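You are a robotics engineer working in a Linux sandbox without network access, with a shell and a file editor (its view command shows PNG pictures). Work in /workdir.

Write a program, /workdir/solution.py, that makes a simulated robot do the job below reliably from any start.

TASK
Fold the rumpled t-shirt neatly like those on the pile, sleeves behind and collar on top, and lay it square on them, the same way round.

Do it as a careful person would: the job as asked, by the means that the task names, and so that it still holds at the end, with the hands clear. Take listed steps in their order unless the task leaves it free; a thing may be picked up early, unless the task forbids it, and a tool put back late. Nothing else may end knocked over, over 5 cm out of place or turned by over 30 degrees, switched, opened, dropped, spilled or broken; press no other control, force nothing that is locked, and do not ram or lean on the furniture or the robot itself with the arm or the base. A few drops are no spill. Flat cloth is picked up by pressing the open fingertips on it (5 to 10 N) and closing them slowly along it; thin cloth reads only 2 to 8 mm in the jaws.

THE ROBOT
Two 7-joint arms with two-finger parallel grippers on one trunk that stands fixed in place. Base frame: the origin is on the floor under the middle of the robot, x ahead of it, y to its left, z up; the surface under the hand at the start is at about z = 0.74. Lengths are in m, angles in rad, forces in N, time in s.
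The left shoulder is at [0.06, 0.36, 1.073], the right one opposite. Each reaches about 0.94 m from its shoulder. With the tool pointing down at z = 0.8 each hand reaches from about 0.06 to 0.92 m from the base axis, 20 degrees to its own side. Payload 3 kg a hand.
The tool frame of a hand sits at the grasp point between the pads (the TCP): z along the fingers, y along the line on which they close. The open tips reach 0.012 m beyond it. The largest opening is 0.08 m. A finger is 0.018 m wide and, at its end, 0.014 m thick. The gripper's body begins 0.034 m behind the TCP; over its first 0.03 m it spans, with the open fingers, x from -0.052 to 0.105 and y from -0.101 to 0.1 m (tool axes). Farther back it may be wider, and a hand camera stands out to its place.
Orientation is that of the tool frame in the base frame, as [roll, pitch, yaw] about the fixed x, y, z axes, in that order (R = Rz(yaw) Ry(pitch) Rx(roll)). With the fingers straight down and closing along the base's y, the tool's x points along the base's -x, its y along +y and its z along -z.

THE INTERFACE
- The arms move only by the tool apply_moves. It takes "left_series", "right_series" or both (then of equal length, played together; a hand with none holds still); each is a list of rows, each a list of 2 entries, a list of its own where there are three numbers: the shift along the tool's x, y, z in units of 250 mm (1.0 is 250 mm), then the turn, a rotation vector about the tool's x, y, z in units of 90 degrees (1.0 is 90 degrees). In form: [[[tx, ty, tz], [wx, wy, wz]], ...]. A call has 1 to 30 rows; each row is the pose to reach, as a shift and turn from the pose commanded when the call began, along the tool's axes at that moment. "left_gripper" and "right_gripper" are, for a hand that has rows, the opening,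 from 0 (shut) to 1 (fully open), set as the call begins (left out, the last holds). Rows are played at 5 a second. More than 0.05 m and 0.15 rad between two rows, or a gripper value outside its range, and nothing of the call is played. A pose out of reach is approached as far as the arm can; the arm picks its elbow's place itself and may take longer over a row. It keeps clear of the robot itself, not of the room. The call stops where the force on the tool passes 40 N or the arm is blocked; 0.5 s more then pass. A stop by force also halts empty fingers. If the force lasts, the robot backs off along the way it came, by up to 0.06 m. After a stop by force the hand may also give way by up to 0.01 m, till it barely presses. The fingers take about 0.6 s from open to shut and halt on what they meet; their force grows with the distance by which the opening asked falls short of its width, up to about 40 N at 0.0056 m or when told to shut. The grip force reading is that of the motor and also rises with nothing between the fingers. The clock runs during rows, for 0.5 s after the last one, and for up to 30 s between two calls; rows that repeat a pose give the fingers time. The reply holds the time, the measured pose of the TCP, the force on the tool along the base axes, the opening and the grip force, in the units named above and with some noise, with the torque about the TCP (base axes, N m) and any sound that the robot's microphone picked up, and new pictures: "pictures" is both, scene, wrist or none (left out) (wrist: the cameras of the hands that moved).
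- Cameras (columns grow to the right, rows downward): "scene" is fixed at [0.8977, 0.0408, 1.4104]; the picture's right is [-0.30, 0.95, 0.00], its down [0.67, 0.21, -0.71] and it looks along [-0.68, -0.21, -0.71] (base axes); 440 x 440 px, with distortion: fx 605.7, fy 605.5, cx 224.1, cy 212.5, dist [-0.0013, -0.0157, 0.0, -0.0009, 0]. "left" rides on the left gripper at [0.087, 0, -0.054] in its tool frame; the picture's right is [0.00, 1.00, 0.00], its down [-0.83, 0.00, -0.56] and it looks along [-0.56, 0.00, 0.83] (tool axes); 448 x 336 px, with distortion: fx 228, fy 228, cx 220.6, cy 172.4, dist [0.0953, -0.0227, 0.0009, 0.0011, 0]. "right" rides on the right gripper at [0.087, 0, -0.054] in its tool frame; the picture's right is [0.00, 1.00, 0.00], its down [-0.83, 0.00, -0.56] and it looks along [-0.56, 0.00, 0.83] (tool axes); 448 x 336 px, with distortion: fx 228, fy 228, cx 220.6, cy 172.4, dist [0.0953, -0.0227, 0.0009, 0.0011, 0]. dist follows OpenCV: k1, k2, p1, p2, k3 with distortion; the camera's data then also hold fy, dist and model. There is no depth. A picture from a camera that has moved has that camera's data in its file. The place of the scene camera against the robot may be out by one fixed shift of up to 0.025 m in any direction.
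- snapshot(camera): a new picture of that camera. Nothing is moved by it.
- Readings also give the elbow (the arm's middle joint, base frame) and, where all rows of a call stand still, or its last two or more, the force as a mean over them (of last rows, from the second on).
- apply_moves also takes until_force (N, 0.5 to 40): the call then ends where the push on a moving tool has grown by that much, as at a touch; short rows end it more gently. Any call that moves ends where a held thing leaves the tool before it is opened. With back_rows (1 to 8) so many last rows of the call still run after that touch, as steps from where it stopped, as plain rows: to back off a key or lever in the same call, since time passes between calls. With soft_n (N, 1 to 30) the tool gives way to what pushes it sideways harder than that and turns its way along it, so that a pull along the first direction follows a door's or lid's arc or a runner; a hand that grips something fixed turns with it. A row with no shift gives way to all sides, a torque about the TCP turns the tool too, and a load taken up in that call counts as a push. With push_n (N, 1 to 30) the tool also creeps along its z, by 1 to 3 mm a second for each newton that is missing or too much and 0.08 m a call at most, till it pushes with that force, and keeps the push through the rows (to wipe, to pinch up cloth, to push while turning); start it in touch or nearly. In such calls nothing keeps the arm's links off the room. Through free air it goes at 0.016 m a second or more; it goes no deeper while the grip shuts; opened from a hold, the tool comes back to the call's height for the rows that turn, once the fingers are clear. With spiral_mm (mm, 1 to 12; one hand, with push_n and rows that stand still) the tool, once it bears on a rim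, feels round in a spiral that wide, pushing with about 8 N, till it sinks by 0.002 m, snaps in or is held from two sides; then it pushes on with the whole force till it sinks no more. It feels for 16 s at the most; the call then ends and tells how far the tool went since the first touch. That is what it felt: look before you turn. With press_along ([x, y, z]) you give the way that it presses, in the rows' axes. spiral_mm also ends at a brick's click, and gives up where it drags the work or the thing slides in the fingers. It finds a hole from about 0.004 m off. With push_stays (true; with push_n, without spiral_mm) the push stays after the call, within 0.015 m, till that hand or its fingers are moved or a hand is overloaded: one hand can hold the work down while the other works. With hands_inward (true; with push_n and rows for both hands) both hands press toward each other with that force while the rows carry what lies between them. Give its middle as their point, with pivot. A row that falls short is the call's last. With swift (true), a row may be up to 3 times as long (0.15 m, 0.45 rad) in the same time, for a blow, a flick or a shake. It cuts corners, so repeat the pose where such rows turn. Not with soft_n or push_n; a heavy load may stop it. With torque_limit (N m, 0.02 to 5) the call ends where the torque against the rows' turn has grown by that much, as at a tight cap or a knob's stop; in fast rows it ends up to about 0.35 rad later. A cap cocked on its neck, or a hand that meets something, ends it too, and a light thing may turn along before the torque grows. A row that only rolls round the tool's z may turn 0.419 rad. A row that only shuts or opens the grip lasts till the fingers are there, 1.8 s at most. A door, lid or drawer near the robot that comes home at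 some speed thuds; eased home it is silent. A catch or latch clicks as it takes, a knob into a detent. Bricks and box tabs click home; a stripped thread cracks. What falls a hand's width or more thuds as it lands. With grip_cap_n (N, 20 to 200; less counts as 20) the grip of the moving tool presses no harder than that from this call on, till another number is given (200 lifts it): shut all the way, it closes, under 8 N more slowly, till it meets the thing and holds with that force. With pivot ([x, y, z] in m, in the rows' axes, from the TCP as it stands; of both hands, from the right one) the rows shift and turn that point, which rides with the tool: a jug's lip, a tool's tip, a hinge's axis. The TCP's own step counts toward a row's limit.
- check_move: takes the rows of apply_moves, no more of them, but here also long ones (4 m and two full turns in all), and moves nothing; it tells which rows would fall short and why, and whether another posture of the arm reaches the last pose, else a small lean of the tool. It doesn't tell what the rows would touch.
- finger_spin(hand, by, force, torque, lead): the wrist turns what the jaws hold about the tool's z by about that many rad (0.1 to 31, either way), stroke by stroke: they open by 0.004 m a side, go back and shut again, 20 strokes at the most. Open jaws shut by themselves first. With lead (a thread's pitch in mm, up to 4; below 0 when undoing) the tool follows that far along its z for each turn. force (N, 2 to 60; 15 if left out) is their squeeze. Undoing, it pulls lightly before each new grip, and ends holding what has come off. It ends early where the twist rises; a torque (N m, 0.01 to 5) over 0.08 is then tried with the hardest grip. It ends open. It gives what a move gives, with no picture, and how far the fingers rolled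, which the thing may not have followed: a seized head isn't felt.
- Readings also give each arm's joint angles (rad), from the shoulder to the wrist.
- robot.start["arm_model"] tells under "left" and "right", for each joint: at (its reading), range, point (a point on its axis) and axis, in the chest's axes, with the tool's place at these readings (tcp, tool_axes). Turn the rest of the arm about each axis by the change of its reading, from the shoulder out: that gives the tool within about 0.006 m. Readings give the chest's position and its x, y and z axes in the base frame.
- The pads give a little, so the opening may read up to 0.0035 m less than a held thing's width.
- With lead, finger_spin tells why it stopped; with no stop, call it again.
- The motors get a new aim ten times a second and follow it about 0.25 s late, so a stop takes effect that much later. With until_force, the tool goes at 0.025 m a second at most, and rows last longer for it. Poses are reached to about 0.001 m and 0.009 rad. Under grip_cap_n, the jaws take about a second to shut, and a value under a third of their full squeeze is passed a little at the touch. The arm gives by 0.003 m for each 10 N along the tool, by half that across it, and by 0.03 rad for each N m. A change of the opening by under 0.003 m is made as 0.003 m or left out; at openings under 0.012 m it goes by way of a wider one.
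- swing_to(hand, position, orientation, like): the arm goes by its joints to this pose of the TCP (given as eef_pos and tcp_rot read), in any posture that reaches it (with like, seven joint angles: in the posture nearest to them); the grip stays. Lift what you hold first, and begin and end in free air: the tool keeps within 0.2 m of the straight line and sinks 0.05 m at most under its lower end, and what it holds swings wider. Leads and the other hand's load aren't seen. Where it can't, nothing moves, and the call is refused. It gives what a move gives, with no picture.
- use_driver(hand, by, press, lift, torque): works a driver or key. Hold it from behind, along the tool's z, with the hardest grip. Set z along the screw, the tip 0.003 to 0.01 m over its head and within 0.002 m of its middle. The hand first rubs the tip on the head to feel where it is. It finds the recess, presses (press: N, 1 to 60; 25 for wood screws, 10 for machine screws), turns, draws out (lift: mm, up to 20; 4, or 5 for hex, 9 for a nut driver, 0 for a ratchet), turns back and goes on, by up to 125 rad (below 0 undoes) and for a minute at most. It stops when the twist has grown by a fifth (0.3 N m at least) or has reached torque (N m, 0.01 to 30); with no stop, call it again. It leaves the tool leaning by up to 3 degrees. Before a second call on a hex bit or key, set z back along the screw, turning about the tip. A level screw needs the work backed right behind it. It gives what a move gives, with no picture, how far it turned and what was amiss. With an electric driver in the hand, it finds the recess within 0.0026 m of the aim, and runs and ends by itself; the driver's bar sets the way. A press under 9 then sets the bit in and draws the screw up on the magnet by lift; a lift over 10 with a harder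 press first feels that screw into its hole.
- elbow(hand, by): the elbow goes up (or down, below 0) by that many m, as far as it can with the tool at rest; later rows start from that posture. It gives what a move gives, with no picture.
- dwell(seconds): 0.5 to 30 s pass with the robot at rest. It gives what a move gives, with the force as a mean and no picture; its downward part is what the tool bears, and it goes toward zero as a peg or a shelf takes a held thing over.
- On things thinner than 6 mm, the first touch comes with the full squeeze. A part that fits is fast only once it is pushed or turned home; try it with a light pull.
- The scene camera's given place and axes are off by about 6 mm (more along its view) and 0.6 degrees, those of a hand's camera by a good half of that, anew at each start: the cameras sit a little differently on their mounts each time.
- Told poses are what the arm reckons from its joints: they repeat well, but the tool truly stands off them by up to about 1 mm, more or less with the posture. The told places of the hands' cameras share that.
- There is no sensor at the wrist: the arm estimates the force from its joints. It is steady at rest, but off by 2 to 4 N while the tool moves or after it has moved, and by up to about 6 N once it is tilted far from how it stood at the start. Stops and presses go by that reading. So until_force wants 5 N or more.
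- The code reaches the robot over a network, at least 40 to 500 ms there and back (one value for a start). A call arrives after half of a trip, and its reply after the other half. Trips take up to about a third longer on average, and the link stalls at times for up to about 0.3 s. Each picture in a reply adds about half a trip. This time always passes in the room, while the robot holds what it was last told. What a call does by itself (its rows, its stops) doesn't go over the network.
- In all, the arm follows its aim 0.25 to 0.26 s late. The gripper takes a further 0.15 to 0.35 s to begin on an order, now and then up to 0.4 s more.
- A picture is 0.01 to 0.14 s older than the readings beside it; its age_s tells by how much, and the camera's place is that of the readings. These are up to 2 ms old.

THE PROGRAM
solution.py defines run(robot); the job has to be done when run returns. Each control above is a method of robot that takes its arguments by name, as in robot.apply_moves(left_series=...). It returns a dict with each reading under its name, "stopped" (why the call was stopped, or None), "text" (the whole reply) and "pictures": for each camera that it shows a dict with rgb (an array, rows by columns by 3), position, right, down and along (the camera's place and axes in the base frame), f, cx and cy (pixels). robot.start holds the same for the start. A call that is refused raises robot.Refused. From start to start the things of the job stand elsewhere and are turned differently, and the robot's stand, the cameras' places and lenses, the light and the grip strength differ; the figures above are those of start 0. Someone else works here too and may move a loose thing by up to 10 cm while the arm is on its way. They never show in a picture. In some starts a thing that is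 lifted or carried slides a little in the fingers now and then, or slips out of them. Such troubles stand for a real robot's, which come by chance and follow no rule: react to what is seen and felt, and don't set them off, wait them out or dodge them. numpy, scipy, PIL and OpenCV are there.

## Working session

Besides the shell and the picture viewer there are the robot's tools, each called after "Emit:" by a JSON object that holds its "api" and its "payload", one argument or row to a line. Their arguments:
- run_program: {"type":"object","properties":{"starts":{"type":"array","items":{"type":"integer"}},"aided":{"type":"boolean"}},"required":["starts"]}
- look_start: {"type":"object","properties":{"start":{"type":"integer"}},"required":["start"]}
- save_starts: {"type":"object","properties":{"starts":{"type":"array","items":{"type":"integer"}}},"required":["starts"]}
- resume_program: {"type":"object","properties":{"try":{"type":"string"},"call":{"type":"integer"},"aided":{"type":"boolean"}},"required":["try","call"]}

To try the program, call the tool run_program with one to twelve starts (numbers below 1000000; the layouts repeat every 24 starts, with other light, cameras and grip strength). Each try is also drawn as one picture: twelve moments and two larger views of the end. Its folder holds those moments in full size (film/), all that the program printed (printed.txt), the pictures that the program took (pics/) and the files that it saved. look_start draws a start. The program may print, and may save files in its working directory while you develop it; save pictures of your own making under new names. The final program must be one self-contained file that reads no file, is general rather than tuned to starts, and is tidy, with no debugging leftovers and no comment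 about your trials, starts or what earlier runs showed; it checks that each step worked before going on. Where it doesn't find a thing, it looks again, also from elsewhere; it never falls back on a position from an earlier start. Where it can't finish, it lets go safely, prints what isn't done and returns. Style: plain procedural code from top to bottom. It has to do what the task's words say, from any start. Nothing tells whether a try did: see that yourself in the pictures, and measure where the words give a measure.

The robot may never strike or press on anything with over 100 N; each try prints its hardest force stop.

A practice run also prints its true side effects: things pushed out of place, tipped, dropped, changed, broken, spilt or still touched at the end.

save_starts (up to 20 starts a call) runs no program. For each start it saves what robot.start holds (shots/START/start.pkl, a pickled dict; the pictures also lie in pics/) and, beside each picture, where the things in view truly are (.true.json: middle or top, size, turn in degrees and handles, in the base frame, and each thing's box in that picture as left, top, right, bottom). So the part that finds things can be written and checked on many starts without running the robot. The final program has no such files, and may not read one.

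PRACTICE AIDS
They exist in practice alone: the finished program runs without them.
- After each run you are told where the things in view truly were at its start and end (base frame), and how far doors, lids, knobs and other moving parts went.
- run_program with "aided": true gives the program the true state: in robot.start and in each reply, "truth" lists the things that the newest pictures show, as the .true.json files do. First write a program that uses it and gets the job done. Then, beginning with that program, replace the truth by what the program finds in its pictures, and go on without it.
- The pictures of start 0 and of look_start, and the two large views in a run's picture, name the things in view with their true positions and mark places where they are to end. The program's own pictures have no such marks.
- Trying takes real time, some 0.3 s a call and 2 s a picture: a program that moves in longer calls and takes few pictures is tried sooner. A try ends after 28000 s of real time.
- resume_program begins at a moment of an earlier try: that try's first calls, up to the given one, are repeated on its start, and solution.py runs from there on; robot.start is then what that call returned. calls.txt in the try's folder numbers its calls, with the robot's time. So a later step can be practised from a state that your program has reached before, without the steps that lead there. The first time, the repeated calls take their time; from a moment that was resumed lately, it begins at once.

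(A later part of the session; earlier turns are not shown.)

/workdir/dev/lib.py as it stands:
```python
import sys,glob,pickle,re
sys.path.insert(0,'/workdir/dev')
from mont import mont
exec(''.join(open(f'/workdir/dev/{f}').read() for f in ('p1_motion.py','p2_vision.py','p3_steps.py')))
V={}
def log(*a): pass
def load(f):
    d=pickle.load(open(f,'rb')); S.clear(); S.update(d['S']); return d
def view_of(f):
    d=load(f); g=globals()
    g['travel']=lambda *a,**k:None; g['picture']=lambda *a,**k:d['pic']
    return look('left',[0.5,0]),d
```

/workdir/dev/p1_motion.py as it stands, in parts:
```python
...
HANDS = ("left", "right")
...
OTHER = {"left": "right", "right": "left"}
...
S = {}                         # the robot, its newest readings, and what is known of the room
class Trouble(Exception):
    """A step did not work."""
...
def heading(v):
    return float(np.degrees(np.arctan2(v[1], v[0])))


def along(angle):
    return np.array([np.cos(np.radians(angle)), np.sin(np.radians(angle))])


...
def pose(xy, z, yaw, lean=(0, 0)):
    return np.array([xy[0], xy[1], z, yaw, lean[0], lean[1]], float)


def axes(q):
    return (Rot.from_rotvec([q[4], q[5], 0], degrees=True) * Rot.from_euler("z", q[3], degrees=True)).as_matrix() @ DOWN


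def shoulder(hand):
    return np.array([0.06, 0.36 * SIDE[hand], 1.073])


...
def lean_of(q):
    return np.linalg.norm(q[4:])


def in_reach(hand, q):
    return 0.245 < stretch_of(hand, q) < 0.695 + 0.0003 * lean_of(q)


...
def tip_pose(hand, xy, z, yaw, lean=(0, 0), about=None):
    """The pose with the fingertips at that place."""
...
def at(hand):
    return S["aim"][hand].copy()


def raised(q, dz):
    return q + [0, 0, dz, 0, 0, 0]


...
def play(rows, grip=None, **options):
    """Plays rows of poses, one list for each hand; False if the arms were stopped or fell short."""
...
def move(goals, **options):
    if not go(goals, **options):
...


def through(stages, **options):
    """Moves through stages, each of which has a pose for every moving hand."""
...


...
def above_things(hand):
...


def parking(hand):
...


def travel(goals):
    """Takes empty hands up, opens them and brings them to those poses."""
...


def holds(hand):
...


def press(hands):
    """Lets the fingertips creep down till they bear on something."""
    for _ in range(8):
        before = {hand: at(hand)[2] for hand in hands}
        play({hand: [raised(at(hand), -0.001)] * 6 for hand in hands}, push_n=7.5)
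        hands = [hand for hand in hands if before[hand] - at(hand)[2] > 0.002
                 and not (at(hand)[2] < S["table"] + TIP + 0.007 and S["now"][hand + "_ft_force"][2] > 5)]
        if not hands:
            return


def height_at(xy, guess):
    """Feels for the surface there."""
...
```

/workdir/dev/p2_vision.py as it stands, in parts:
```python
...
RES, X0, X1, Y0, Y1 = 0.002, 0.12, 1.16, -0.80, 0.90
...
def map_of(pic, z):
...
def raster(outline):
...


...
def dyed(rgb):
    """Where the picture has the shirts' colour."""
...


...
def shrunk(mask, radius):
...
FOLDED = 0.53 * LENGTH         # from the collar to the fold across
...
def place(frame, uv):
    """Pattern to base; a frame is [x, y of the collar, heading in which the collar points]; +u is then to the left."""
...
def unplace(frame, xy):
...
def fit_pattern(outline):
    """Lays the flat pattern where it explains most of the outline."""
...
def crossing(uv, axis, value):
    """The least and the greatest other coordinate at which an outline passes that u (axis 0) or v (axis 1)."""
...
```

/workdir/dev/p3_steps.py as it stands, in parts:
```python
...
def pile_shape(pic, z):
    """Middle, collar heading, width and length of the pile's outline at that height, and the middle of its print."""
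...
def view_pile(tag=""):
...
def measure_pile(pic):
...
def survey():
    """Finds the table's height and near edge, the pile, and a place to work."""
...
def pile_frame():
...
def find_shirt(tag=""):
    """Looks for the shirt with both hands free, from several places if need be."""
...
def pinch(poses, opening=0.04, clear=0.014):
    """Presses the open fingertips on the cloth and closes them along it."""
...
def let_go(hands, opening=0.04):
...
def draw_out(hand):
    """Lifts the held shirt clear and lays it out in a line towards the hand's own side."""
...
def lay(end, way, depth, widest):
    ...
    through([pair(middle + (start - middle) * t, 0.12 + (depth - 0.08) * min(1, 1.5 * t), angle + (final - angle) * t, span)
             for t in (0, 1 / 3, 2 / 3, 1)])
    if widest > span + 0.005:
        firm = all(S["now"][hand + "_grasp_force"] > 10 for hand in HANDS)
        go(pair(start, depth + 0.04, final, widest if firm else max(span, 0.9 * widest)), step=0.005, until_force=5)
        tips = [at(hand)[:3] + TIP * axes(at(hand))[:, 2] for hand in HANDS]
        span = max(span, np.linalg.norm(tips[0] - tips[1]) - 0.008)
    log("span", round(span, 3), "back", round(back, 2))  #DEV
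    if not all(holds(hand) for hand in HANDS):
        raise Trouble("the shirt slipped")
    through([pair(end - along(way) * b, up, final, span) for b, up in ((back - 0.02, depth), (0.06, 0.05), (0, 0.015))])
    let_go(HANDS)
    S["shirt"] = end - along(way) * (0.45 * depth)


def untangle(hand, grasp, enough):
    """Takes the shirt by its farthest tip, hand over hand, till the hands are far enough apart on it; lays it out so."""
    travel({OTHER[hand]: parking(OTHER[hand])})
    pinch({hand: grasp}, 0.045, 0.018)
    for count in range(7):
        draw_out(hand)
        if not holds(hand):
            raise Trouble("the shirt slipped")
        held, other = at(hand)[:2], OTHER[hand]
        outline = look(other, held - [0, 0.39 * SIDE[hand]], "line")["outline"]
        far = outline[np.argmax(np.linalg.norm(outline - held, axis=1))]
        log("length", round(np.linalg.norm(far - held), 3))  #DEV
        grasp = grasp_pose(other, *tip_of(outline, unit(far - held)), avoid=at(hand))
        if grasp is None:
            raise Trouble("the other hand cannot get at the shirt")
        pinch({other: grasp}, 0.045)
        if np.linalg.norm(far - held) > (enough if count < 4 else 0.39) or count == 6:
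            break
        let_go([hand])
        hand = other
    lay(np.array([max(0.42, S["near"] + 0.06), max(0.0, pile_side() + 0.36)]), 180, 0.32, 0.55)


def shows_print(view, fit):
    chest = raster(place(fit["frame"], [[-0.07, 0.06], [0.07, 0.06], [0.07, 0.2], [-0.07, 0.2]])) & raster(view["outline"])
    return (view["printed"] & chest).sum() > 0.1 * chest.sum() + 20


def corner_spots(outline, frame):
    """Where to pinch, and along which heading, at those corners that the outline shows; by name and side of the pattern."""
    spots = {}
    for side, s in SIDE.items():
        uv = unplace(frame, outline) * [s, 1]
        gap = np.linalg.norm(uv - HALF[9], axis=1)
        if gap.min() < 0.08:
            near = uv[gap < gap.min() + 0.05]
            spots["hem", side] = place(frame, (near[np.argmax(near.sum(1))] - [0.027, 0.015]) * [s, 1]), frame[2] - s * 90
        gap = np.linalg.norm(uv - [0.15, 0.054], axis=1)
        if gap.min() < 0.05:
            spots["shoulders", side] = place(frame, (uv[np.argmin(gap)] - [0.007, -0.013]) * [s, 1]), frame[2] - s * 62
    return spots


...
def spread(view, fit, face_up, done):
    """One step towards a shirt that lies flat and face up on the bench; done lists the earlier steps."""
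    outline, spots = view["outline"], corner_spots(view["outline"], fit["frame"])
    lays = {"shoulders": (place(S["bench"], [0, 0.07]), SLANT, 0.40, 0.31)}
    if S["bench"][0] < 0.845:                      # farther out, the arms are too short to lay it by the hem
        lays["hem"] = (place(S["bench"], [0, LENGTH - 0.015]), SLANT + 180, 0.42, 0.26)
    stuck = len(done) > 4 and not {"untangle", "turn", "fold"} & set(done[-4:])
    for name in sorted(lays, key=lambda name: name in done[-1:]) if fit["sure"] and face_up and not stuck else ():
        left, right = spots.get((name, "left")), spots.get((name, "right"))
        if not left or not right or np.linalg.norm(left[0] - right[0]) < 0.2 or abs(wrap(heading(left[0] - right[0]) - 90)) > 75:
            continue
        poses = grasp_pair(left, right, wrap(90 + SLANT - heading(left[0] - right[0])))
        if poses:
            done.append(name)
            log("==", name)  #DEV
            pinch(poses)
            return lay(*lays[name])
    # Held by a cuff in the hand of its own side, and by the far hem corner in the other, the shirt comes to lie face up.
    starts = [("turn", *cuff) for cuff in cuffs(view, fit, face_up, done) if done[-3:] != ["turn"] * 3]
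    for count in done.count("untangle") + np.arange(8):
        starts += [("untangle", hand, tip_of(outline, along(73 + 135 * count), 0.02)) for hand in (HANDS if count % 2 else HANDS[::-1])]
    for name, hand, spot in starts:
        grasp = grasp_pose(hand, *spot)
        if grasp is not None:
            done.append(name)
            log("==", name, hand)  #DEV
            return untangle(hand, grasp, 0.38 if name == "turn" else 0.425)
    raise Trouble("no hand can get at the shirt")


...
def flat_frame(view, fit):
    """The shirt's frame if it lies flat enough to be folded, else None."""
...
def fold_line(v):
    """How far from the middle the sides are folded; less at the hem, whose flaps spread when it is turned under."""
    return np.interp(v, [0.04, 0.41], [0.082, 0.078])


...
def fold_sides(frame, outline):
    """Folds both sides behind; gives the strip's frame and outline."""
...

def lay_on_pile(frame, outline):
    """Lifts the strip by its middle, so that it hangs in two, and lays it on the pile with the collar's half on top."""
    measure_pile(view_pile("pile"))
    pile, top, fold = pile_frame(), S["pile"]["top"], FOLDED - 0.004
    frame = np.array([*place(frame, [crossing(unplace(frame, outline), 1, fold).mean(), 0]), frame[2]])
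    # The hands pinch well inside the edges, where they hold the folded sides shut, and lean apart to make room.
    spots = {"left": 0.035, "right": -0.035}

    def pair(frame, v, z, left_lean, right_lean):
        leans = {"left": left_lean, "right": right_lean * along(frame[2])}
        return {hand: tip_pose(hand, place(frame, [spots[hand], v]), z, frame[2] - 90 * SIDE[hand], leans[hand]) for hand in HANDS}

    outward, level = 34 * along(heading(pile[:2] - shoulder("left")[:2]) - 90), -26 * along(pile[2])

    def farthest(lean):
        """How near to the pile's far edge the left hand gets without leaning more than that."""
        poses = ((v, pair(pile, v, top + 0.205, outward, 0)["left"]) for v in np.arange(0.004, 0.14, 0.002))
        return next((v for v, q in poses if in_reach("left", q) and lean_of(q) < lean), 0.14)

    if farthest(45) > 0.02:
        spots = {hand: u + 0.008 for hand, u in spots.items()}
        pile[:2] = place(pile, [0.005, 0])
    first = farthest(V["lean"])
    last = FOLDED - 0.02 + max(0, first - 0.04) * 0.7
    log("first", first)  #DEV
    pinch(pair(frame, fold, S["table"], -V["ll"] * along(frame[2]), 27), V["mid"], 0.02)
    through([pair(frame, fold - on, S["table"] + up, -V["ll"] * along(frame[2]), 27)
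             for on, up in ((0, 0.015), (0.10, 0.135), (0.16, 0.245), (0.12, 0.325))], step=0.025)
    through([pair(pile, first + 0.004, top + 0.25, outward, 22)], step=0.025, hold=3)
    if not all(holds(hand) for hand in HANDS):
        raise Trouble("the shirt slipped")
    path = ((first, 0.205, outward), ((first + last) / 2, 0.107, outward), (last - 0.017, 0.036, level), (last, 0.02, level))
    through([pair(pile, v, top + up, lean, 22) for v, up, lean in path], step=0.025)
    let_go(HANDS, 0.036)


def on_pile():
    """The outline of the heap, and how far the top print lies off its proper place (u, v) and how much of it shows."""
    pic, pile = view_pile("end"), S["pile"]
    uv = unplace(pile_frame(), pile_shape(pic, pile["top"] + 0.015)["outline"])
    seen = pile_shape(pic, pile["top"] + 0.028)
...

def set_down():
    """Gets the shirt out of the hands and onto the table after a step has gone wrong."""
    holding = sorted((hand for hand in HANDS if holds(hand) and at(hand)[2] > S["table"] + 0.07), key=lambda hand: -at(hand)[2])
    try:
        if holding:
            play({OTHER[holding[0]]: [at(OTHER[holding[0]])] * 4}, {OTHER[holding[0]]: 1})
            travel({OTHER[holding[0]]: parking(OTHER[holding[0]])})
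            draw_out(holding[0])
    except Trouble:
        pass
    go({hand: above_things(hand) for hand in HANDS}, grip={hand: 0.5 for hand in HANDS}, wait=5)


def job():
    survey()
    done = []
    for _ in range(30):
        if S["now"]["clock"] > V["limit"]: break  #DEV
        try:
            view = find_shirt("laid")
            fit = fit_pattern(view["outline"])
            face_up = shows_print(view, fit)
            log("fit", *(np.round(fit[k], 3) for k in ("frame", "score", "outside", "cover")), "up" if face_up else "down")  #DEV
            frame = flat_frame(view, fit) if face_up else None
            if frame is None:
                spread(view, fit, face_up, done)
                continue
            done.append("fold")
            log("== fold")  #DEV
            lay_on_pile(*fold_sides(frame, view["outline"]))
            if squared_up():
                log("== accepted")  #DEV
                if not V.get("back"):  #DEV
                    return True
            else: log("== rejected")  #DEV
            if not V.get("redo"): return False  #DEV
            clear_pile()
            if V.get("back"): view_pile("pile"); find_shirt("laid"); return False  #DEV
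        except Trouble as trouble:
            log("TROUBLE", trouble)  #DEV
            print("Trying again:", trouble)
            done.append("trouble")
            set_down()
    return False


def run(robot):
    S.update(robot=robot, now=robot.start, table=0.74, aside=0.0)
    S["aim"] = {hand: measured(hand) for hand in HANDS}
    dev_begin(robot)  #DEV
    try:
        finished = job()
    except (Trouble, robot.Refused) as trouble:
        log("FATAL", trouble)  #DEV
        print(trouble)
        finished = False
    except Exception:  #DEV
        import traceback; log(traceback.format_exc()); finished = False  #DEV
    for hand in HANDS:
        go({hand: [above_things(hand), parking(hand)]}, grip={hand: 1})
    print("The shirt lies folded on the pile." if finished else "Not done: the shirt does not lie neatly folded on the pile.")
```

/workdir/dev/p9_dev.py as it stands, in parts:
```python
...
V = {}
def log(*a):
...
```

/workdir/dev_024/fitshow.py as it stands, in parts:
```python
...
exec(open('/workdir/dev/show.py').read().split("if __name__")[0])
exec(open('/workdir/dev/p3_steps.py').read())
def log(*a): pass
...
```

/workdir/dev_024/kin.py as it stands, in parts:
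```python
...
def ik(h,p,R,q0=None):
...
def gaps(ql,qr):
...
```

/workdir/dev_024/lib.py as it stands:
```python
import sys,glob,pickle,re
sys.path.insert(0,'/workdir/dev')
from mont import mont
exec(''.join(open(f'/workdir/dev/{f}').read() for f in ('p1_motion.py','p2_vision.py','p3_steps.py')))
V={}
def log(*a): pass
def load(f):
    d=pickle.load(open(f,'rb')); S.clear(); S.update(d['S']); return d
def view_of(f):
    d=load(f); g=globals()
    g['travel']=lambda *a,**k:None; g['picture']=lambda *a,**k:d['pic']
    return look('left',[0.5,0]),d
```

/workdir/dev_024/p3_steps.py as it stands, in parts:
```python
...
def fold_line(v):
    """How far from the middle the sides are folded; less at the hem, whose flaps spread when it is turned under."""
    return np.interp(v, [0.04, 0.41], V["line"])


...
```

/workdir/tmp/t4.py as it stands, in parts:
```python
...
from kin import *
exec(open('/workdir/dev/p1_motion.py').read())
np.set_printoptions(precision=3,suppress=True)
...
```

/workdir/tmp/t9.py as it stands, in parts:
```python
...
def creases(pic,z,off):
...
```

View /workdir/tmp/m.png

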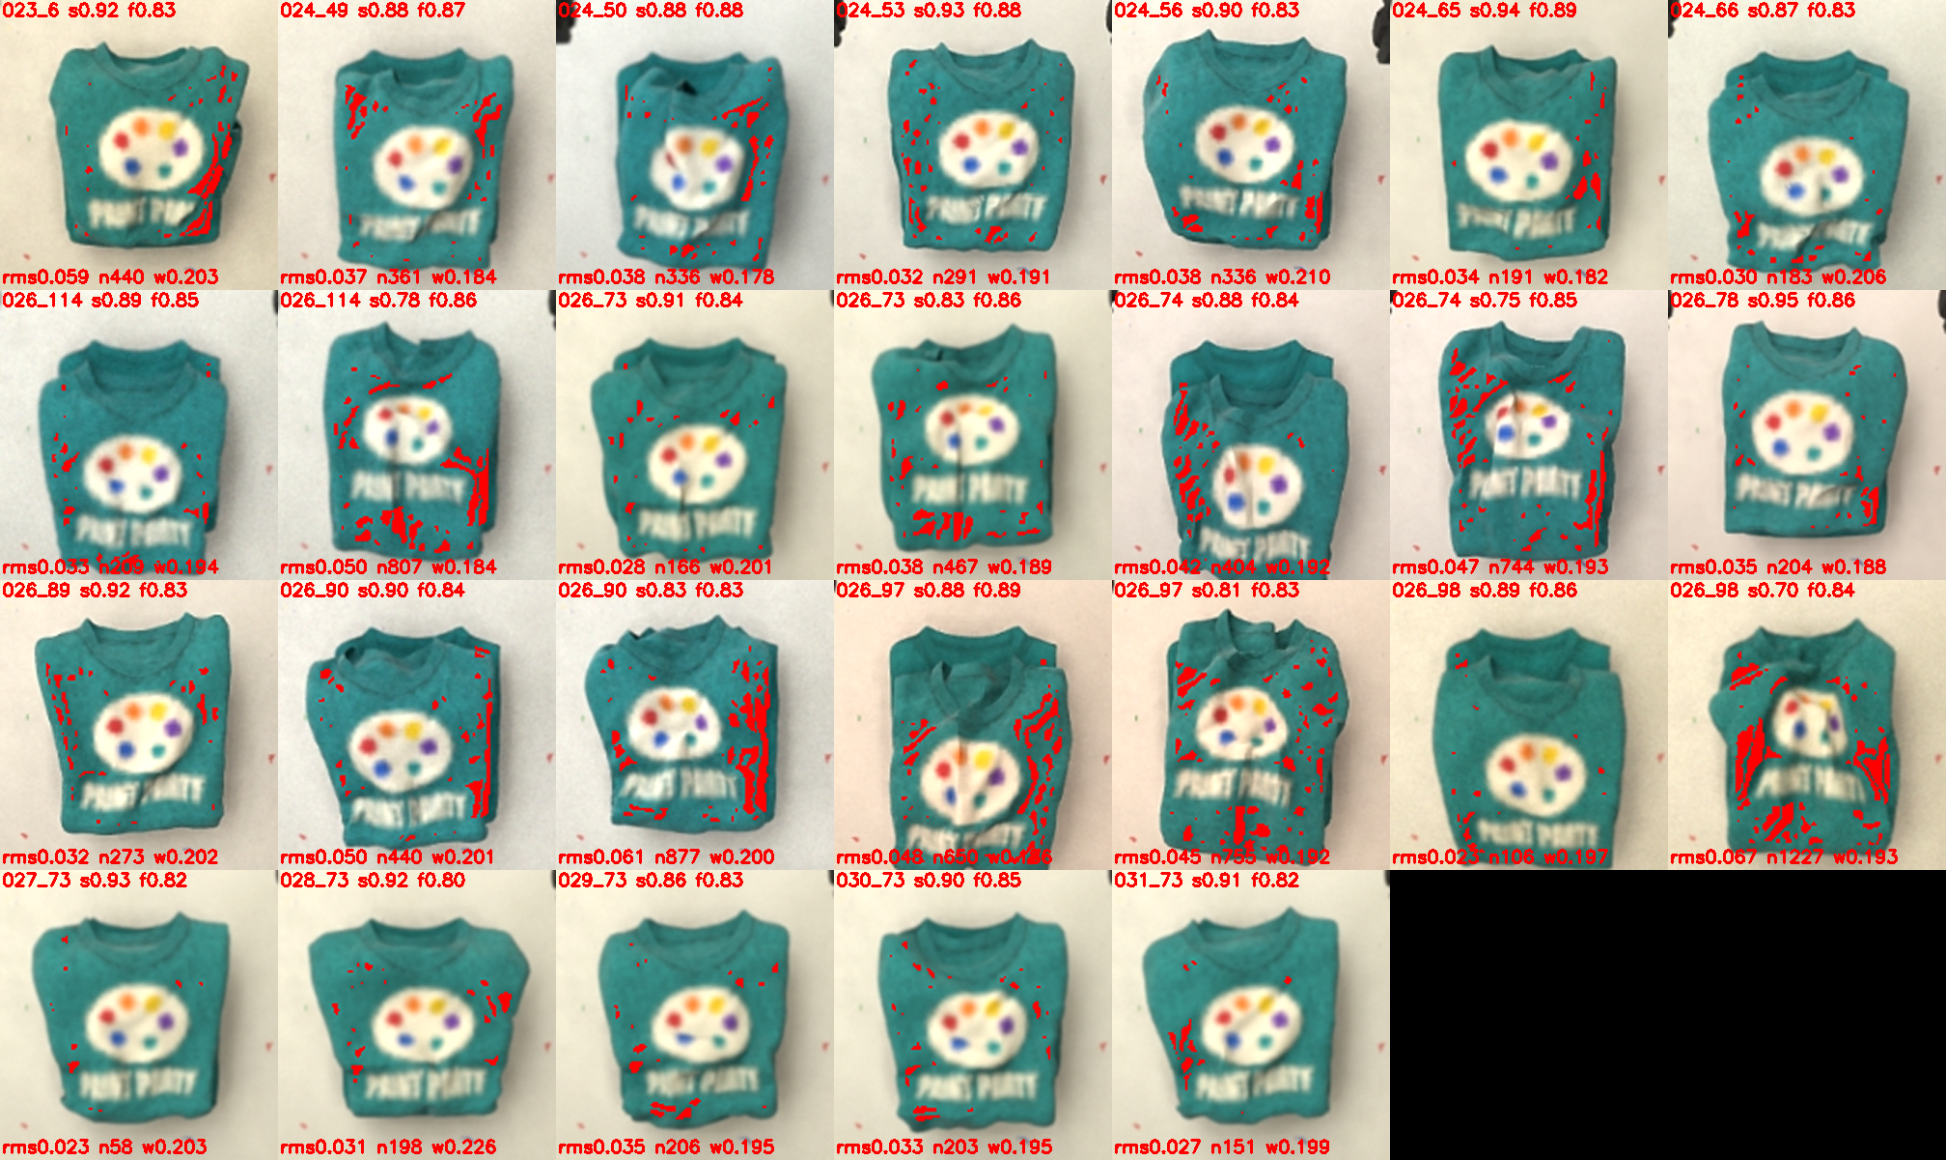

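```bash
cd /workdir; cp -r dev dev_026; python3 - <<'E'
p=open('dev/p3_steps.py').read()
a=p.index('def lay_on_pile'); b=p.index('def set_down')
p=p[:a]+'''def lay_on_pile(frame, outline):
    """Lifts the strip by its middle, so that it hangs in two, and lays it on the pile with the collar's half on top."""
    measure_pile(view_pile("pile"))
    pile, top, fold = pile_frame(), S["pile"]["top"], FOLDED - 0.004
    frame = np.array([*place(frame, [crossing(unplace(frame, outline), 1, fold).mean(), 0]), frame[2]])
    outward, level = 34 * along(heading(pile[:2] - shoulder("left")[:2]) - 90), -26 * along(pile[2])
    apart = -26 * along(frame[2])

    # The hands pinch well inside the edges, where they hold the folded sides shut, and lean apart to make room.
    def pair(frame, v, z, left_lean, right_lean=22):
        return {"left": tip_pose("left", place(frame, [V["ul"], v]), z, frame[2] - 90, left_lean),
                "right": tip_pose("right", place(frame, [V["ul"] - 0.07, v]), z, frame[2] + 90, right_lean * along(frame[2]))}

    def farthest(lean):
        """How near to the pile's far edge the left hand gets without leaning more than that."""
        poses = ((v, pair(pile, v, top + 0.205, outward)["left"]) for v in np.arange(0.004, 0.14, 0.002))
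        return next((v for v, q in poses if in_reach("left", q) and lean_of(q) < lean), 0.14)

    first, last = farthest(55), FOLDED - 0.02
    pinch(pair(frame, fold, S["table"], apart, 27), V["mid"], 0.02)
    through([pair(frame, fold - on, S["table"] + up, apart, 27)
             for on, up in ((0, 0.015), (0.10, 0.135), (0.16, 0.245), (0.12, 0.325))], step=0.025)
    check_hold(HANDS)
    S["pile"]["covered"] = True
    if first < 0.04:
        through([pair(pile, first + 0.004, top + 0.25, outward)], step=0.025, hold=3)
        check_hold(HANDS)
        path = [(first, 0.205, outward)]
    else:
        # The left arm is too short for the far edge, so a swing sends the hanging ends ahead of the hands.
        first, last, path = farthest(V["lean"]), last - 0.006, []
        swung = {hand: [q + [*(-back * along(pile[2])), up, 0, 0, 0]
                        for back, up in ((0.12, 0.055), (0.06, 0.05), (0, 0.045), (0, -0.015), (0.015, -0.04))]
                 for hand, q in pair(pile, first, top + 0.205, outward).items()}
        move({hand: rows[0] for hand, rows in swung.items()}, step=0.025, hold=5)
        check_hold(HANDS)
        if not play({hand: rows[1:] for hand, rows in swung.items()}, swift=True):
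            raise Trouble("the swing was stopped")
    log("first", first)  #DEV
    path += [((first + last) / 2, 0.107, outward), (last - 0.017, 0.036, level), (last, 0.02, level)]
    through([pair(pile, v, top + up, lean) for v, up, lean in path], step=0.025)
    let_go(HANDS, 0.036)


def creased_area(pic, z, outline, off):
    """How much of the folded shirt's plain top, outside the collar and the print, shows the shading of creases."""
    top = map_of(pic, z)
    collar = place(pile_frame(), off + [[-0.072, -0.05], [0.072, -0.05], [0.072, 0.045], [0, 0.075], [-0.072, 0.045]])
    plain = (shrunk(raster(outline) & dyed(top), 0.008) & ~raster(collar)).astype(np.float32)
    shade = top[..., 1:].astype(np.float32).sum(-1) * plain
    fine, broad = (cv2.GaussianBlur(shade, (0, 0), s) / (cv2.GaussianBlur(plain, (0, 0), s) + 1e-6) for s in (1, 4))
    return (plain * (abs(fine - broad) > 0.05 * broad)).sum() * RES ** 2


def lies_square():
    """Whether the shirt lies smooth and square on the pile, with its print over the print below."""
    pic, pile = view_pile("end"), S["pile"]
    z = pile["top"] + 0.02
    outline, seen = pile_shape(pic, z)["outline"], pile_shape(pic, z + 0.008)
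    uv = unplace(pile_frame(), outline)
    off = unplace(pile_frame(), seen["printed"]) - unplace(pile_frame(), pile["printed"]) + [0, 0.02]
    shown, creased = seen["print_area"] / pile["print_area"], creased_area(pic, z, outline, off)
    log("end uv", np.round(uv.min(0), 3), np.round(uv.max(0), 3), "print off", np.round(off, 3), round(shown, 2), "creased", round(creased / RES ** 2))  #DEV
    return (abs(uv[:, 0]).max() < 0.11 and np.ptp(uv[:, 0]) < 0.208 and -0.015 < uv[:, 1].min() and abs(uv[:, 1].max() - FOLDED) < 0.016
            and abs(off[0]) < 0.017 and abs(off[1]) < 0.02 and shown > 0.875 and creased < 0.0017)


def clear_pile():
    """Takes the shirt off the pile again, if it is felt to lie there."""
    pile = S["pile"]
    travel({"left": parking("left"), "right": above_things("right")})
    if height_at(pile["middle"], pile["top"] + 0.03) > pile["top"] + 0.003:
        pinch({"right": tip_pose("right", pile["middle"], pile["top"] + 0.01, 0)}, 0.05, 0.035)
        move({"right": raised(at("right"), 0.42)})
        draw_out("right")
        check_hold(["right"])
        let_go(["right"])
        S["shirt"] = at("right")[:2] + [0, 0.18]
    pile["covered"] = False


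'''+p[b:]
a=p.index('def job():'); b=p.index('def run(robot)')
p=p[:a]+'''def job():
    """Spreads, folds and piles the shirt; it begins again where a step fails or the result is not neat."""
    survey()
    done = []
    while len(done) < 60 and S["now"]["clock"] < V["limit"]:
        try:
            if S["pile"].get("covered"):
                clear_pile()
            view = find_shirt("laid")
            fit = fit_pattern(view["outline"])
            face_up = shows_print(view, fit)
            log("fit", *(np.round(fit[k], 3) for k in ("frame", "score", "outside", "cover")), "up" if face_up else "down")  #DEV
            frame = flat_frame(view, fit) if face_up else None
            if frame is None:
                spread(view, fit, face_up, done)
                continue
            done.append("fold")
            log("== fold")  #DEV
            lay_on_pile(*fold_sides(frame, view["outline"]))
            if lies_square():
                log("== accepted")  #DEV
                return True
            log("== rejected")  #DEV
            done.append("untidy")
            if done.count("untidy") == 3:
                break
        except Trouble as trouble:
            log("TROUBLE", trouble)  #DEV
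            print("Trying again:", trouble)
            done.append("trouble")
            set_down()
    return False


'''+p[b:]
p=p.replace('''    if not all(holds(hand) for hand in HANDS):
        raise Trouble("the shirt slipped")
    through([pair(end''','''    check_hold(HANDS)
    through([pair(end''').replace('''        if not holds(hand):
            raise Trouble("the shirt slipped")
''','''        check_hold([hand])
''')
p=p.replace('return np.interp(v, [0.04, 0.41], [0.082, 0.078])','return np.interp(v, [0.04, 0.41], V["line"])')
p=p.replace('''if fit["sure"] and face_up and not stuck else ():
        left, right = spots.get((name, "left")), spots.get((name, "right"))
''','''if fit["sure"] and not stuck else ():
        left, right = (spots.get((name, hand if face_up else OTHER[hand])) for hand in HANDS)
''')
p=p.replace("> 0.1 * chest.sum() + 20","> 0.02 * chest.sum() + 20")
open('dev/p3_steps.py','w').write(p)
p=open('dev/p1_motion.py').read()
p=p.replace('''def press(hands):''','''def check_hold(hands):
    if not all(holds(hand) for hand in hands):
        raise Trouble("the shirt slipped")


def press(hands):''')
open('dev/p1_motion.py','w').write(p)
E
cat tmp/t1.py
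```

```text
exec(open('/workdir/dev/lib.py').read())
ims=[]
fs=[]
for a in sys.argv[2:]: fs+=sorted(glob.glob('/workdir/runs/'+a+'.pkl'))
class Done(Exception): pass
for f in fs:
    if '03_laid' in f: continue
    try: v,d=view_of(f)
    except Trouble as t: print(f,t); continue
    top=map_of(d['pic'],0.744)[:,:,::-1].copy()
    top=np.clip(top*(215/np.median(top[top.sum(-1)>0])),0,255).astype(np.uint8)
    fit=fit_pattern(v['outline']); up=shows_print(v,fit)
    if up and flat_frame(v,fit) is not None: continue
    act={}
    def pinch(p,*a): act.update(p); raise Done
    def untangle(h,g,e): act[h]=g; raise Done
    done=['untangle']
    try: spread(v,fit,up,done)
    except Done: pass
    cv2.polylines(top,[to_px(v['outline']).astype(np.int32)],True,(0,255,255),1)
    if fit['sure']: cv2.polylines(top,[to_px(place(fit['frame'],PATTERN)).astype(np.int32)],True,(0,0,255),1)
    for h,q in act.items():
        R=axes(q); t=q[:3]+TIP*R[:,2]
        cv2.polylines(top,[to_px([t[:2]+.02*R[:2,1],t[:2]-.02*R[:2,1]]).astype(np.int32)],False,(255,0,255) if h=='left' else (0,128,255),4)
    c=to_px(v['outline'].mean(0)).astype(int); top=np.pad(top,((200,200),(200,200),(0,0)))
    im=top[c[1]+85:c[1]+305,c[0]+40:c[0]+360].copy()
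    cv2.putText(im,f.split('start')[1][:5]+f" {fit['score']:.2f} c{fit['cover']:.2f} {'UP' if up else 'dn'} {done[-1][:5]}",(2,16),0,0.6,(0,0,255),2)
    ims.append(cv2.resize(im,(240,165),interpolation=cv2.INTER_AREA))
mont(ims,'/workdir/tmp/m.png',int(sys.argv[1]),165)
```

```bash
cd /workdir; python3 - <<'E'
p=open('dev/p3_steps.py').read()
a=p.index('def shows_print'); b=p.index('def corner_spots')
p=p[:a]+'''def shows_print(view, fit):
    """Whether the chest shows print; with the collar towards the robot, the top may be folded over and does not count."""
    v = 0.06 if abs(fit["frame"][2]) < 130 else 0.16
    chest = raster(place(fit["frame"], [[-0.07, v], [0.07, v], [0.07, 0.21], [-0.07, 0.21]])) & raster(view["outline"])
    return (view["printed"] & chest).sum() > 0.02 * chest.sum() + 20


'''+p[b:]
p=p.replace('''    for name in sorted(lays, key=lambda name: name in done[-1:]) if fit["sure"] and not stuck else ():
''','''    second = done[-1:] if face_up else ["shoulders"]
    for name in sorted(lays, key=lambda name: name in second) if fit["sure"] and not stuck else ():
        # A shirt that lies face down with its hem far off is turned over by the same move.
''')
open('dev/p3_steps.py','w').write(p)
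E
sed -i 's/^V={}/V=dict(line=[0.08,0.079])/' dev/lib.py; python3 tmp/t1.py 9 '026_start*/*laid*' '024_start*/*laid*'
```

```text
(no output)
```

View /workdir/tmp/m.png

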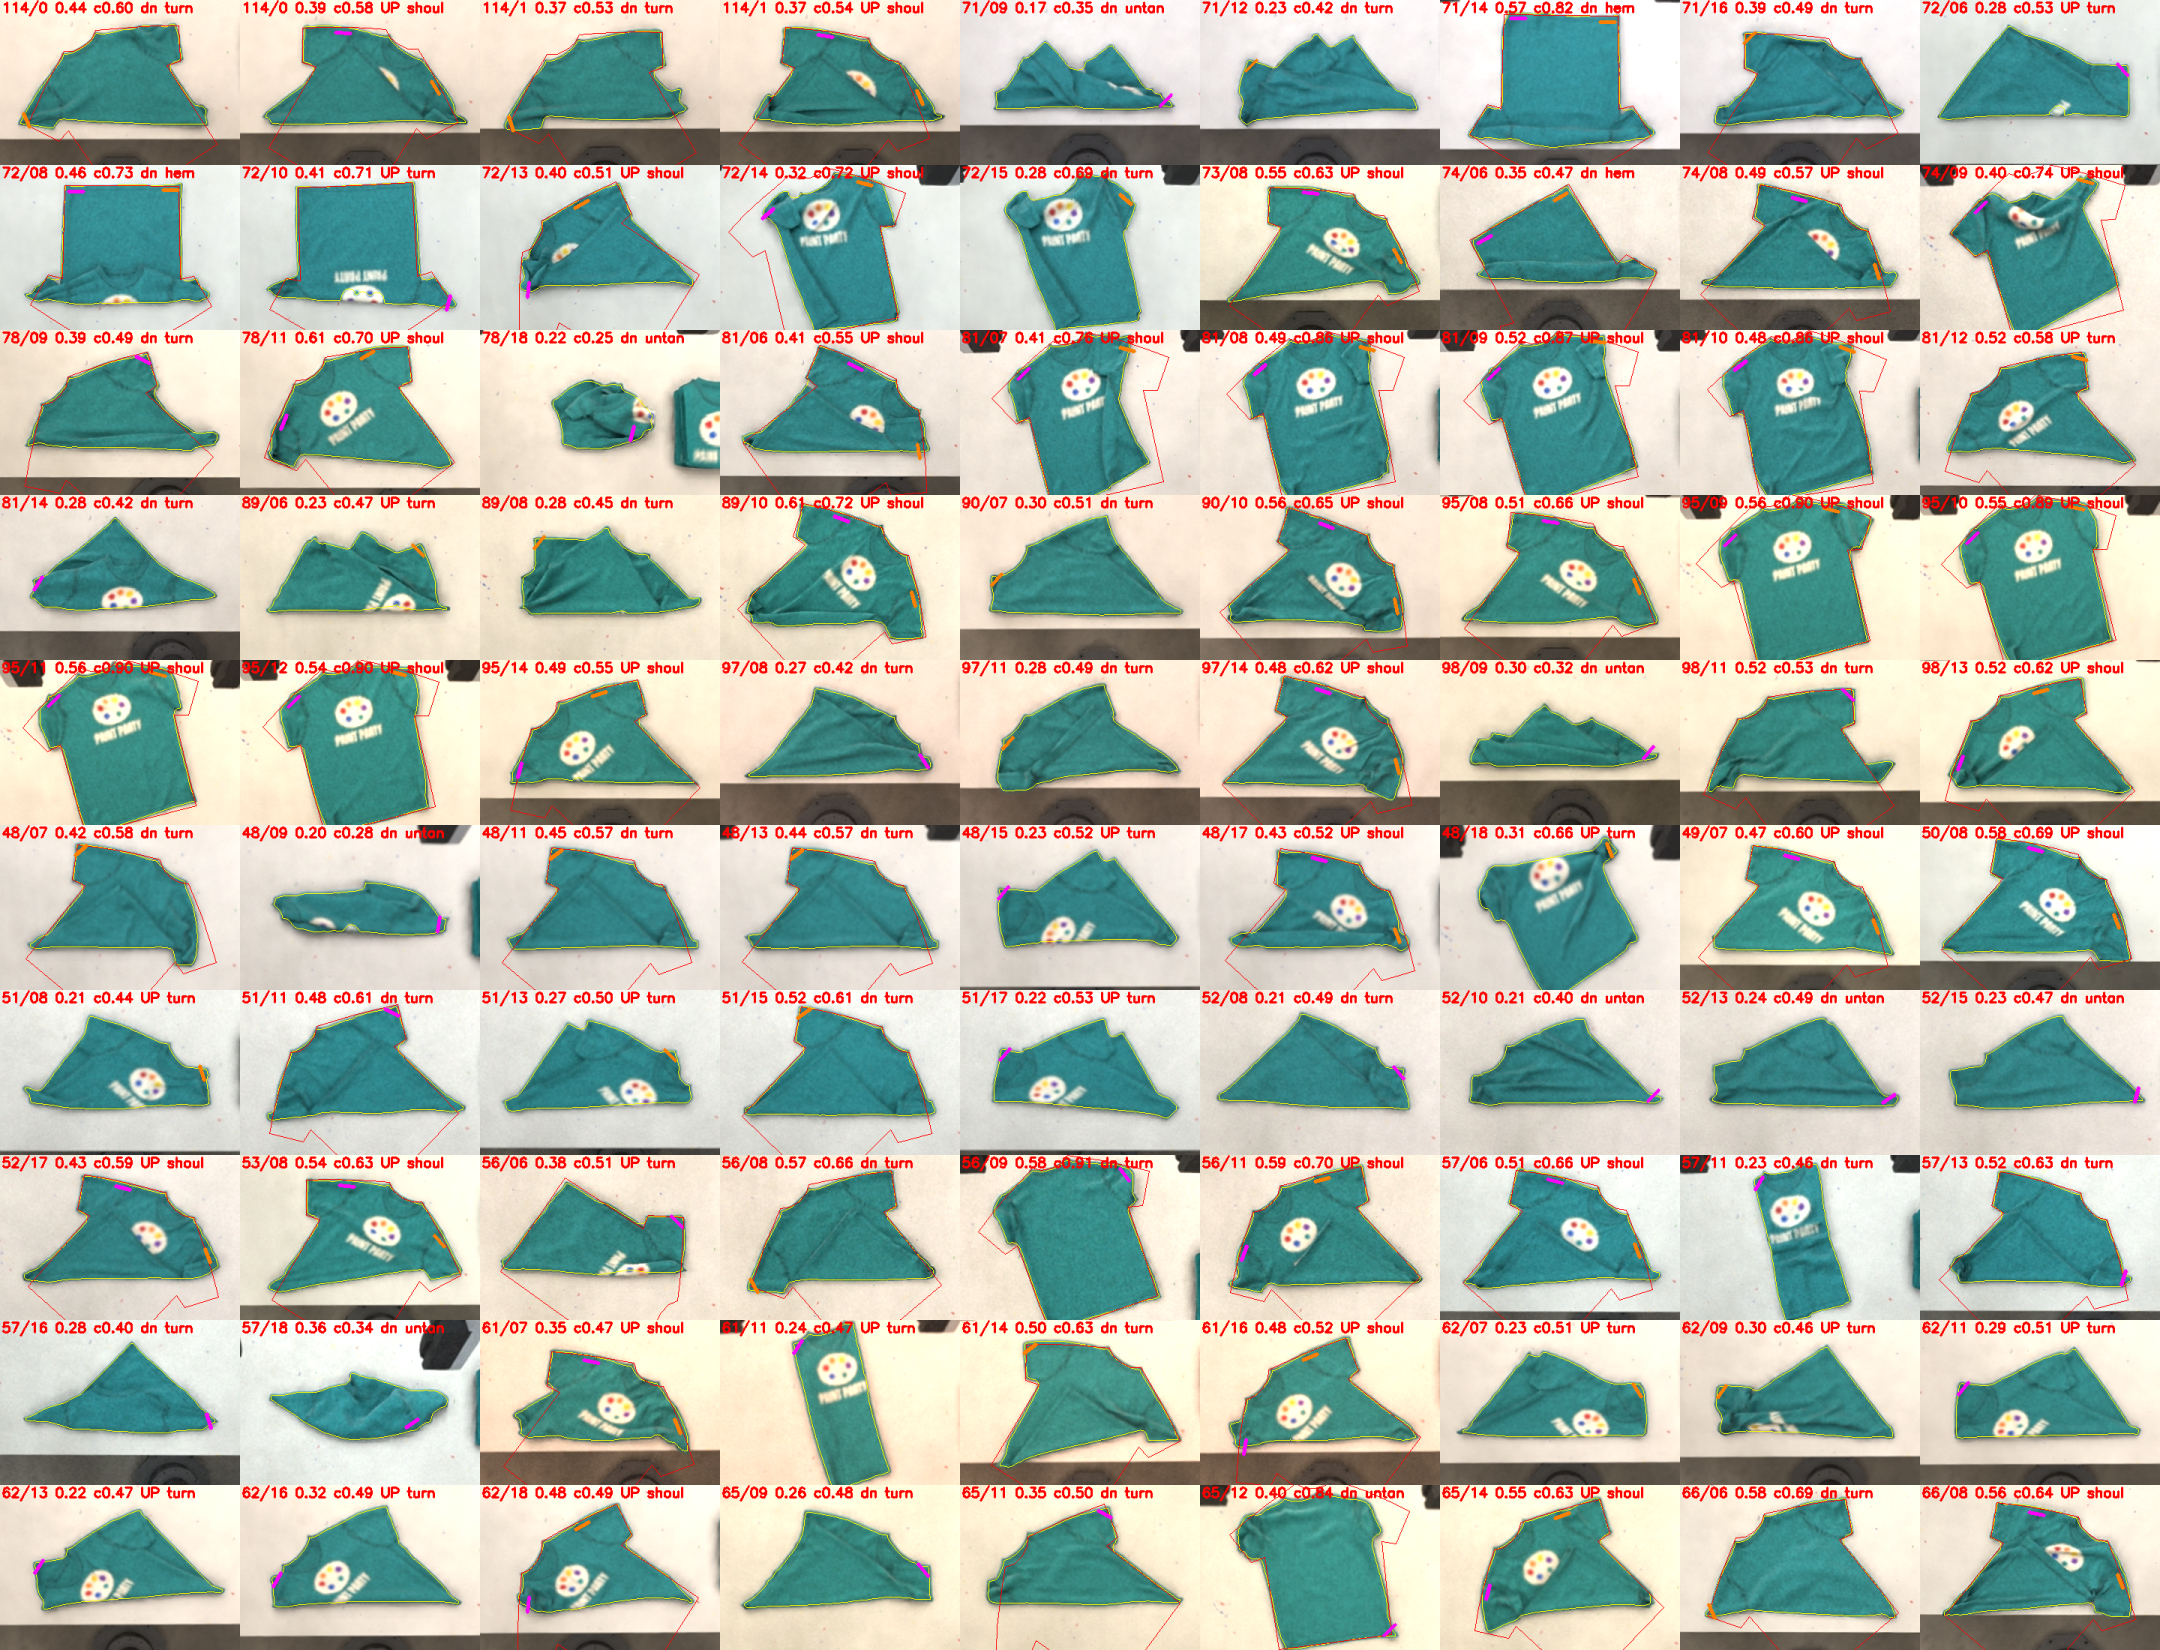

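```bash
cd /workdir; cat > tmp/t10.py <<'E'
exec(open('/workdir/dev/lib.py').read())
import kin
def box(q):
    g=np.stack(np.meshgrid(np.linspace(-.052,.105,9),np.linspace(-.101,.101,15),np.linspace(-.064,-.034,3)),-1).reshape(-1,3)
    return g@axes(q).T+q[:3]
for p in ((.587,-.442),(.637,-.392),(.437,-.492),(.537,-.292)):
  pile=np.array([p[0]+.1145,p[1],0]); outward=34*along(heading(pile[:2]-shoulder('left')[:2])-90)
  q0=pose([0,0],0,-90,(-26,0))
  for lim in (55,64):
    for dy in (0,-15,-25,-35):
        Q=[(v,tip_pose('left',place(pile,[.04,v]),.798+.205,-90+dy,outward)) for v in np.arange(.004,.16,.002)]
        v,q=next((v,q) for v,q in Q if in_reach('left',q) and lean_of(q)<lim)
        r=tip_pose('right',place(pile,[-.03,v]),.798+.205,90,(22,0))
        e=axes(q)@axes(q0).T@[0,1,0]
        ql=kin.ik('left',q[:3],axes(q)); qr=kin.ik('right',r[:3],axes(r))
        print(p,lim,dy,'v %.3f'%v,np.round(q[3:]),'tilt %.0f yaw %.0f'%(np.degrees(np.arcsin(e[2])),np.degrees(np.arctan2(e[0],e[1]))),'gap %.3f'%np.linalg.norm(box(q)[:,None]-box(r)[None],axis=2).min(),'low %.3f'%(box(q)[:,2].min()-1.003),np.round(ql,1),kin.gaps(ql,qr)[0])
q=tip_pose('left',[.5,.04],.74,-90,(-26,0)); r=tip_pose('right',[.5,-.03],.74,90,(27,0)); print(np.linalg.norm(box(q)[:,None]-box(r)[None],axis=2).min())
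r=tip_pose('right',[.5,-.03],.74,90,(22,0)); print(np.linalg.norm(box(q)[:,None]-box(r)[None],axis=2).min())
E
python3 tmp/t10.py
```

```text
(0.587, -0.442) 55 0 v 0.096 [-90. -44. -33.] tilt -19 yaw -2 gap 0.029 low -0.092 [ 0.9  1.1  0.   0.8 -0.1  0.2 -0.5] (0.143, 'hand', 'hand')
(0.587, -0.442) 55 -15 v 0.096 [-105.  -44.  -33.] tilt -11 yaw 9 gap 0.030 low -0.092 [ 0.9  1.1  0.   0.8 -0.1  0.2 -0.8] (0.144, 'hand', 'cam')
(0.587, -0.442) 55 -25 v 0.096 [-115.  -44.  -33.] tilt -5 yaw 16 gap 0.027 low -0.087 [ 0.9  1.1  0.   0.8 -0.1  0.2 -1. ] (0.138, 'hand', 'cam')
(0.587, -0.442) 55 -35 v 0.096 [-125.  -44.  -33.] tilt 2 yaw 22 gap 0.024 low -0.078 [ 0.9  1.1  0.   0.8 -0.1  0.2 -1.1] (0.13, 'hand', 'cam')
(0.587, -0.442) 64 0 v 0.086 [-90. -49. -38.] tilt -25 yaw -0 gap 0.035 low -0.106 [ 0.9  1.2  0.   0.8 -0.2  0.1 -0.5] (0.148, 'hand', 'hand')
(0.587, -0.442) 64 -15 v 0.086 [-105.  -49.  -38.] tilt -16 yaw 10 gap 0.036 low -0.106 [ 0.9  1.2  0.   0.8 -0.2  0.1 -0.8] (0.151, 'hand', 'cam')
(0.587, -0.442) 64 -25 v 0.086 [-115.  -49.  -38.] tilt -9 yaw 16 gap 0.034 low -0.100 [ 0.9  1.2  0.   0.8 -0.2  0.1 -0.9] (0.145, 'hand', 'cam')
(0.587, -0.442) 64 -35 v 0.086 [-125.  -49.  -38.] tilt -2 yaw 22 gap 0.030 low -0.091 [ 0.9  1.2  0.   0.8 -0.2  0.1 -1.1] (0.138, 'hand', 'cam')
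(0.637, -0.392) 55 0 v 0.082 [-90. -41. -37.] tilt -17 yaw -3 gap 0.027 low -0.093 [ 0.9  1.1  0.   0.8 -0.1  0.2 -0.6] (0.141, 'hand', 'hand')
(0.637, -0.392) 55 -15 v 0.082 [-105.  -41.  -37.] tilt -9 yaw 8 gap 0.027 low -0.090 [ 0.9  1.1  0.   0.8 -0.1  0.2 -0.9] (0.141, 'hand', 'hand')
(0.637, -0.392) 55 -25 v 0.082 [-115.  -41.  -37.] tilt -2 yaw 14 gap 0.024 low -0.084 [ 0.9  1.1  0.   0.8 -0.1  0.2 -1.1] (0.135, 'hand', 'cam')
(0.637, -0.392) 55 -35 v 0.082 [-125.  -41.  -37.] tilt 5 yaw 20 gap 0.020 low -0.074 [ 0.9  1.1  0.   0.8 -0.1  0.2 -1.3] (0.126, 'hand', 'cam')
(0.637, -0.392) 64 0 v 0.072 [-90. -48. -43.] tilt -24 yaw -1 gap 0.034 low -0.111 [ 0.8  1.2  0.   0.8 -0.1  0.  -0.6] (0.147, 'hand', 'hand')
(0.637, -0.392) 64 -15 v 0.072 [-105.  -48.  -43.] tilt -14 yaw 9 gap 0.033 low -0.107 [ 0.8  1.2  0.   0.8 -0.1  0.  -0.9] (0.149, 'hand', 'hand')
(0.637, -0.392) 64 -25 v 0.072 [-115.  -48.  -43.] tilt -7 yaw 15 gap 0.030 low -0.100 [ 0.8  1.2  0.   0.8 -0.1  0.  -1. ] (0.144, 'hand', 'cam')
(0.637, -0.392) 64 -35 v 0.072 [-125.  -48.  -43.] tilt 0 yaw 19 gap 0.026 low -0.090 [ 0.8  1.2  0.   0.8 -0.1  0.  -1.2] (0.136, 'hand', 'hand')
(0.437, -0.492) 55 0 v 0.022 [-90. -48. -28.] tilt -23 yaw -1 gap 0.033 low -0.089 [ 1.   1.1  0.   0.8  0.   0.2 -0.5] (0.146, 'hand', 'hand')
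(0.437, -0.492) 55 -15 v 0.022 [-105.  -48.  -28.] tilt -16 yaw 11 gap 0.035 low -0.093 [ 1.   1.1  0.   0.8  0.   0.2 -0.8] (0.148, 'hand', 'cam')
(0.437, -0.492) 55 -25 v 0.022 [-115.  -48.  -28.] tilt -10 yaw 18 gap 0.033 low -0.091 [ 1.   1.1  0.   0.8  0.   0.2 -1. ] (0.141, 'hand', 'hand')
(0.437, -0.492) 55 -35 v 0.022 [-125.  -48.  -28.] tilt -3 yaw 25 gap 0.031 low -0.085 [ 1.   1.1  0.   0.8  0.   0.2 -1.1] (0.134, 'hand', 'hand')
(0.437, -0.492) 64 0 v 0.012 [-90. -54. -31.] tilt -29 yaw 1 gap 0.038 low -0.103 [ 1.   1.2  0.   0.8  0.   0.1 -0.6] (0.151, 'hand', 'hand')
(0.437, -0.492) 64 -15 v 0.012 [-105.  -54.  -31.] tilt -21 yaw 13 gap 0.041 low -0.107 [ 1.   1.2  0.   0.8  0.   0.1 -0.8] (0.155, 'hand', 'cam')
(0.437, -0.492) 64 -25 v 0.012 [-115.  -54.  -31.] tilt -14 yaw 19 gap 0.040 low -0.105 [ 1.   1.2  0.   0.8  0.   0.1 -1. ] (0.15, 'hand', 'cam')
(0.437, -0.492) 64 -35 v 0.012 [-125.  -54.  -31.] tilt -7 yaw 25 gap 0.037 low -0.098 [ 1.   1.2  0.   0.8  0.   0.1 -1.2] (0.143, 'hand', 'hand')
(0.537, -0.292) 55 0 v 0.004 [-90. -25. -23.] tilt -1 yaw -5 gap 0.013 low -0.043 [ 0.8  0.8  0.   1.3  0.   0.5 -0.8] (0.125, 'hand', 'hand')
(0.537, -0.292) 55 -15 v 0.004 [-105.  -25.  -23.] tilt 5 yaw 7 gap 0.010 low -0.041 [ 0.8  0.8  0.   1.3  0.   0.5 -1.1] (0.119, 'hand', 'hand')
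(0.537, -0.292) 55 -25 v 0.004 [-115.  -25.  -23.] tilt 10 yaw 15 gap 0.005 low -0.037 [ 0.8  0.8  0.   1.3  0.   0.5 -1.2] (0.109, 'hand', 'hand')
(0.537, -0.292) 55 -35 v 0.004 [-125.  -25.  -23.] tilt 15 yaw 23 gap 0.004 low -0.030 [ 0.8  0.8  0.   1.3  0.   0.5 -1.4] (0.1, 'hand', 'hand')
(0.537, -0.292) 64 0 v 0.004 [-90. -25. -23.] tilt -1 yaw -5 gap 0.013 low -0.043 [ 0.8  0.8  0.   1.3  0.   0.5 -0.8] (0.125, 'hand', 'hand')
(0.537, -0.292) 64 -15 v 0.004 [-105.  -25.  -23.] tilt 5 yaw 7 gap 0.010 low -0.041 [ 0.8  0.8  0.   1.3  0.   0.5 -1.1] (0.119, 'hand', 'hand')
(0.537, -0.292) 64 -25 v 0.004 [-115.  -25.  -23.] tilt 10 yaw 15 gap 0.005 low -0.037 [ 0.8  0.8  0.   1.3  0.   0.5 -1.2] (0.109, 'hand', 'hand')
(0.537, -0.292) 64 -35 v 0.004 [-125.  -25.  -23.] tilt 15 yaw 23 gap 0.004 low -0.030 [ 0.8  0.8  0.   1.3  0.   0.5 -1.4] (0.1, 'hand', 'hand')
0.017984736795110357
0.01260735624650518
```

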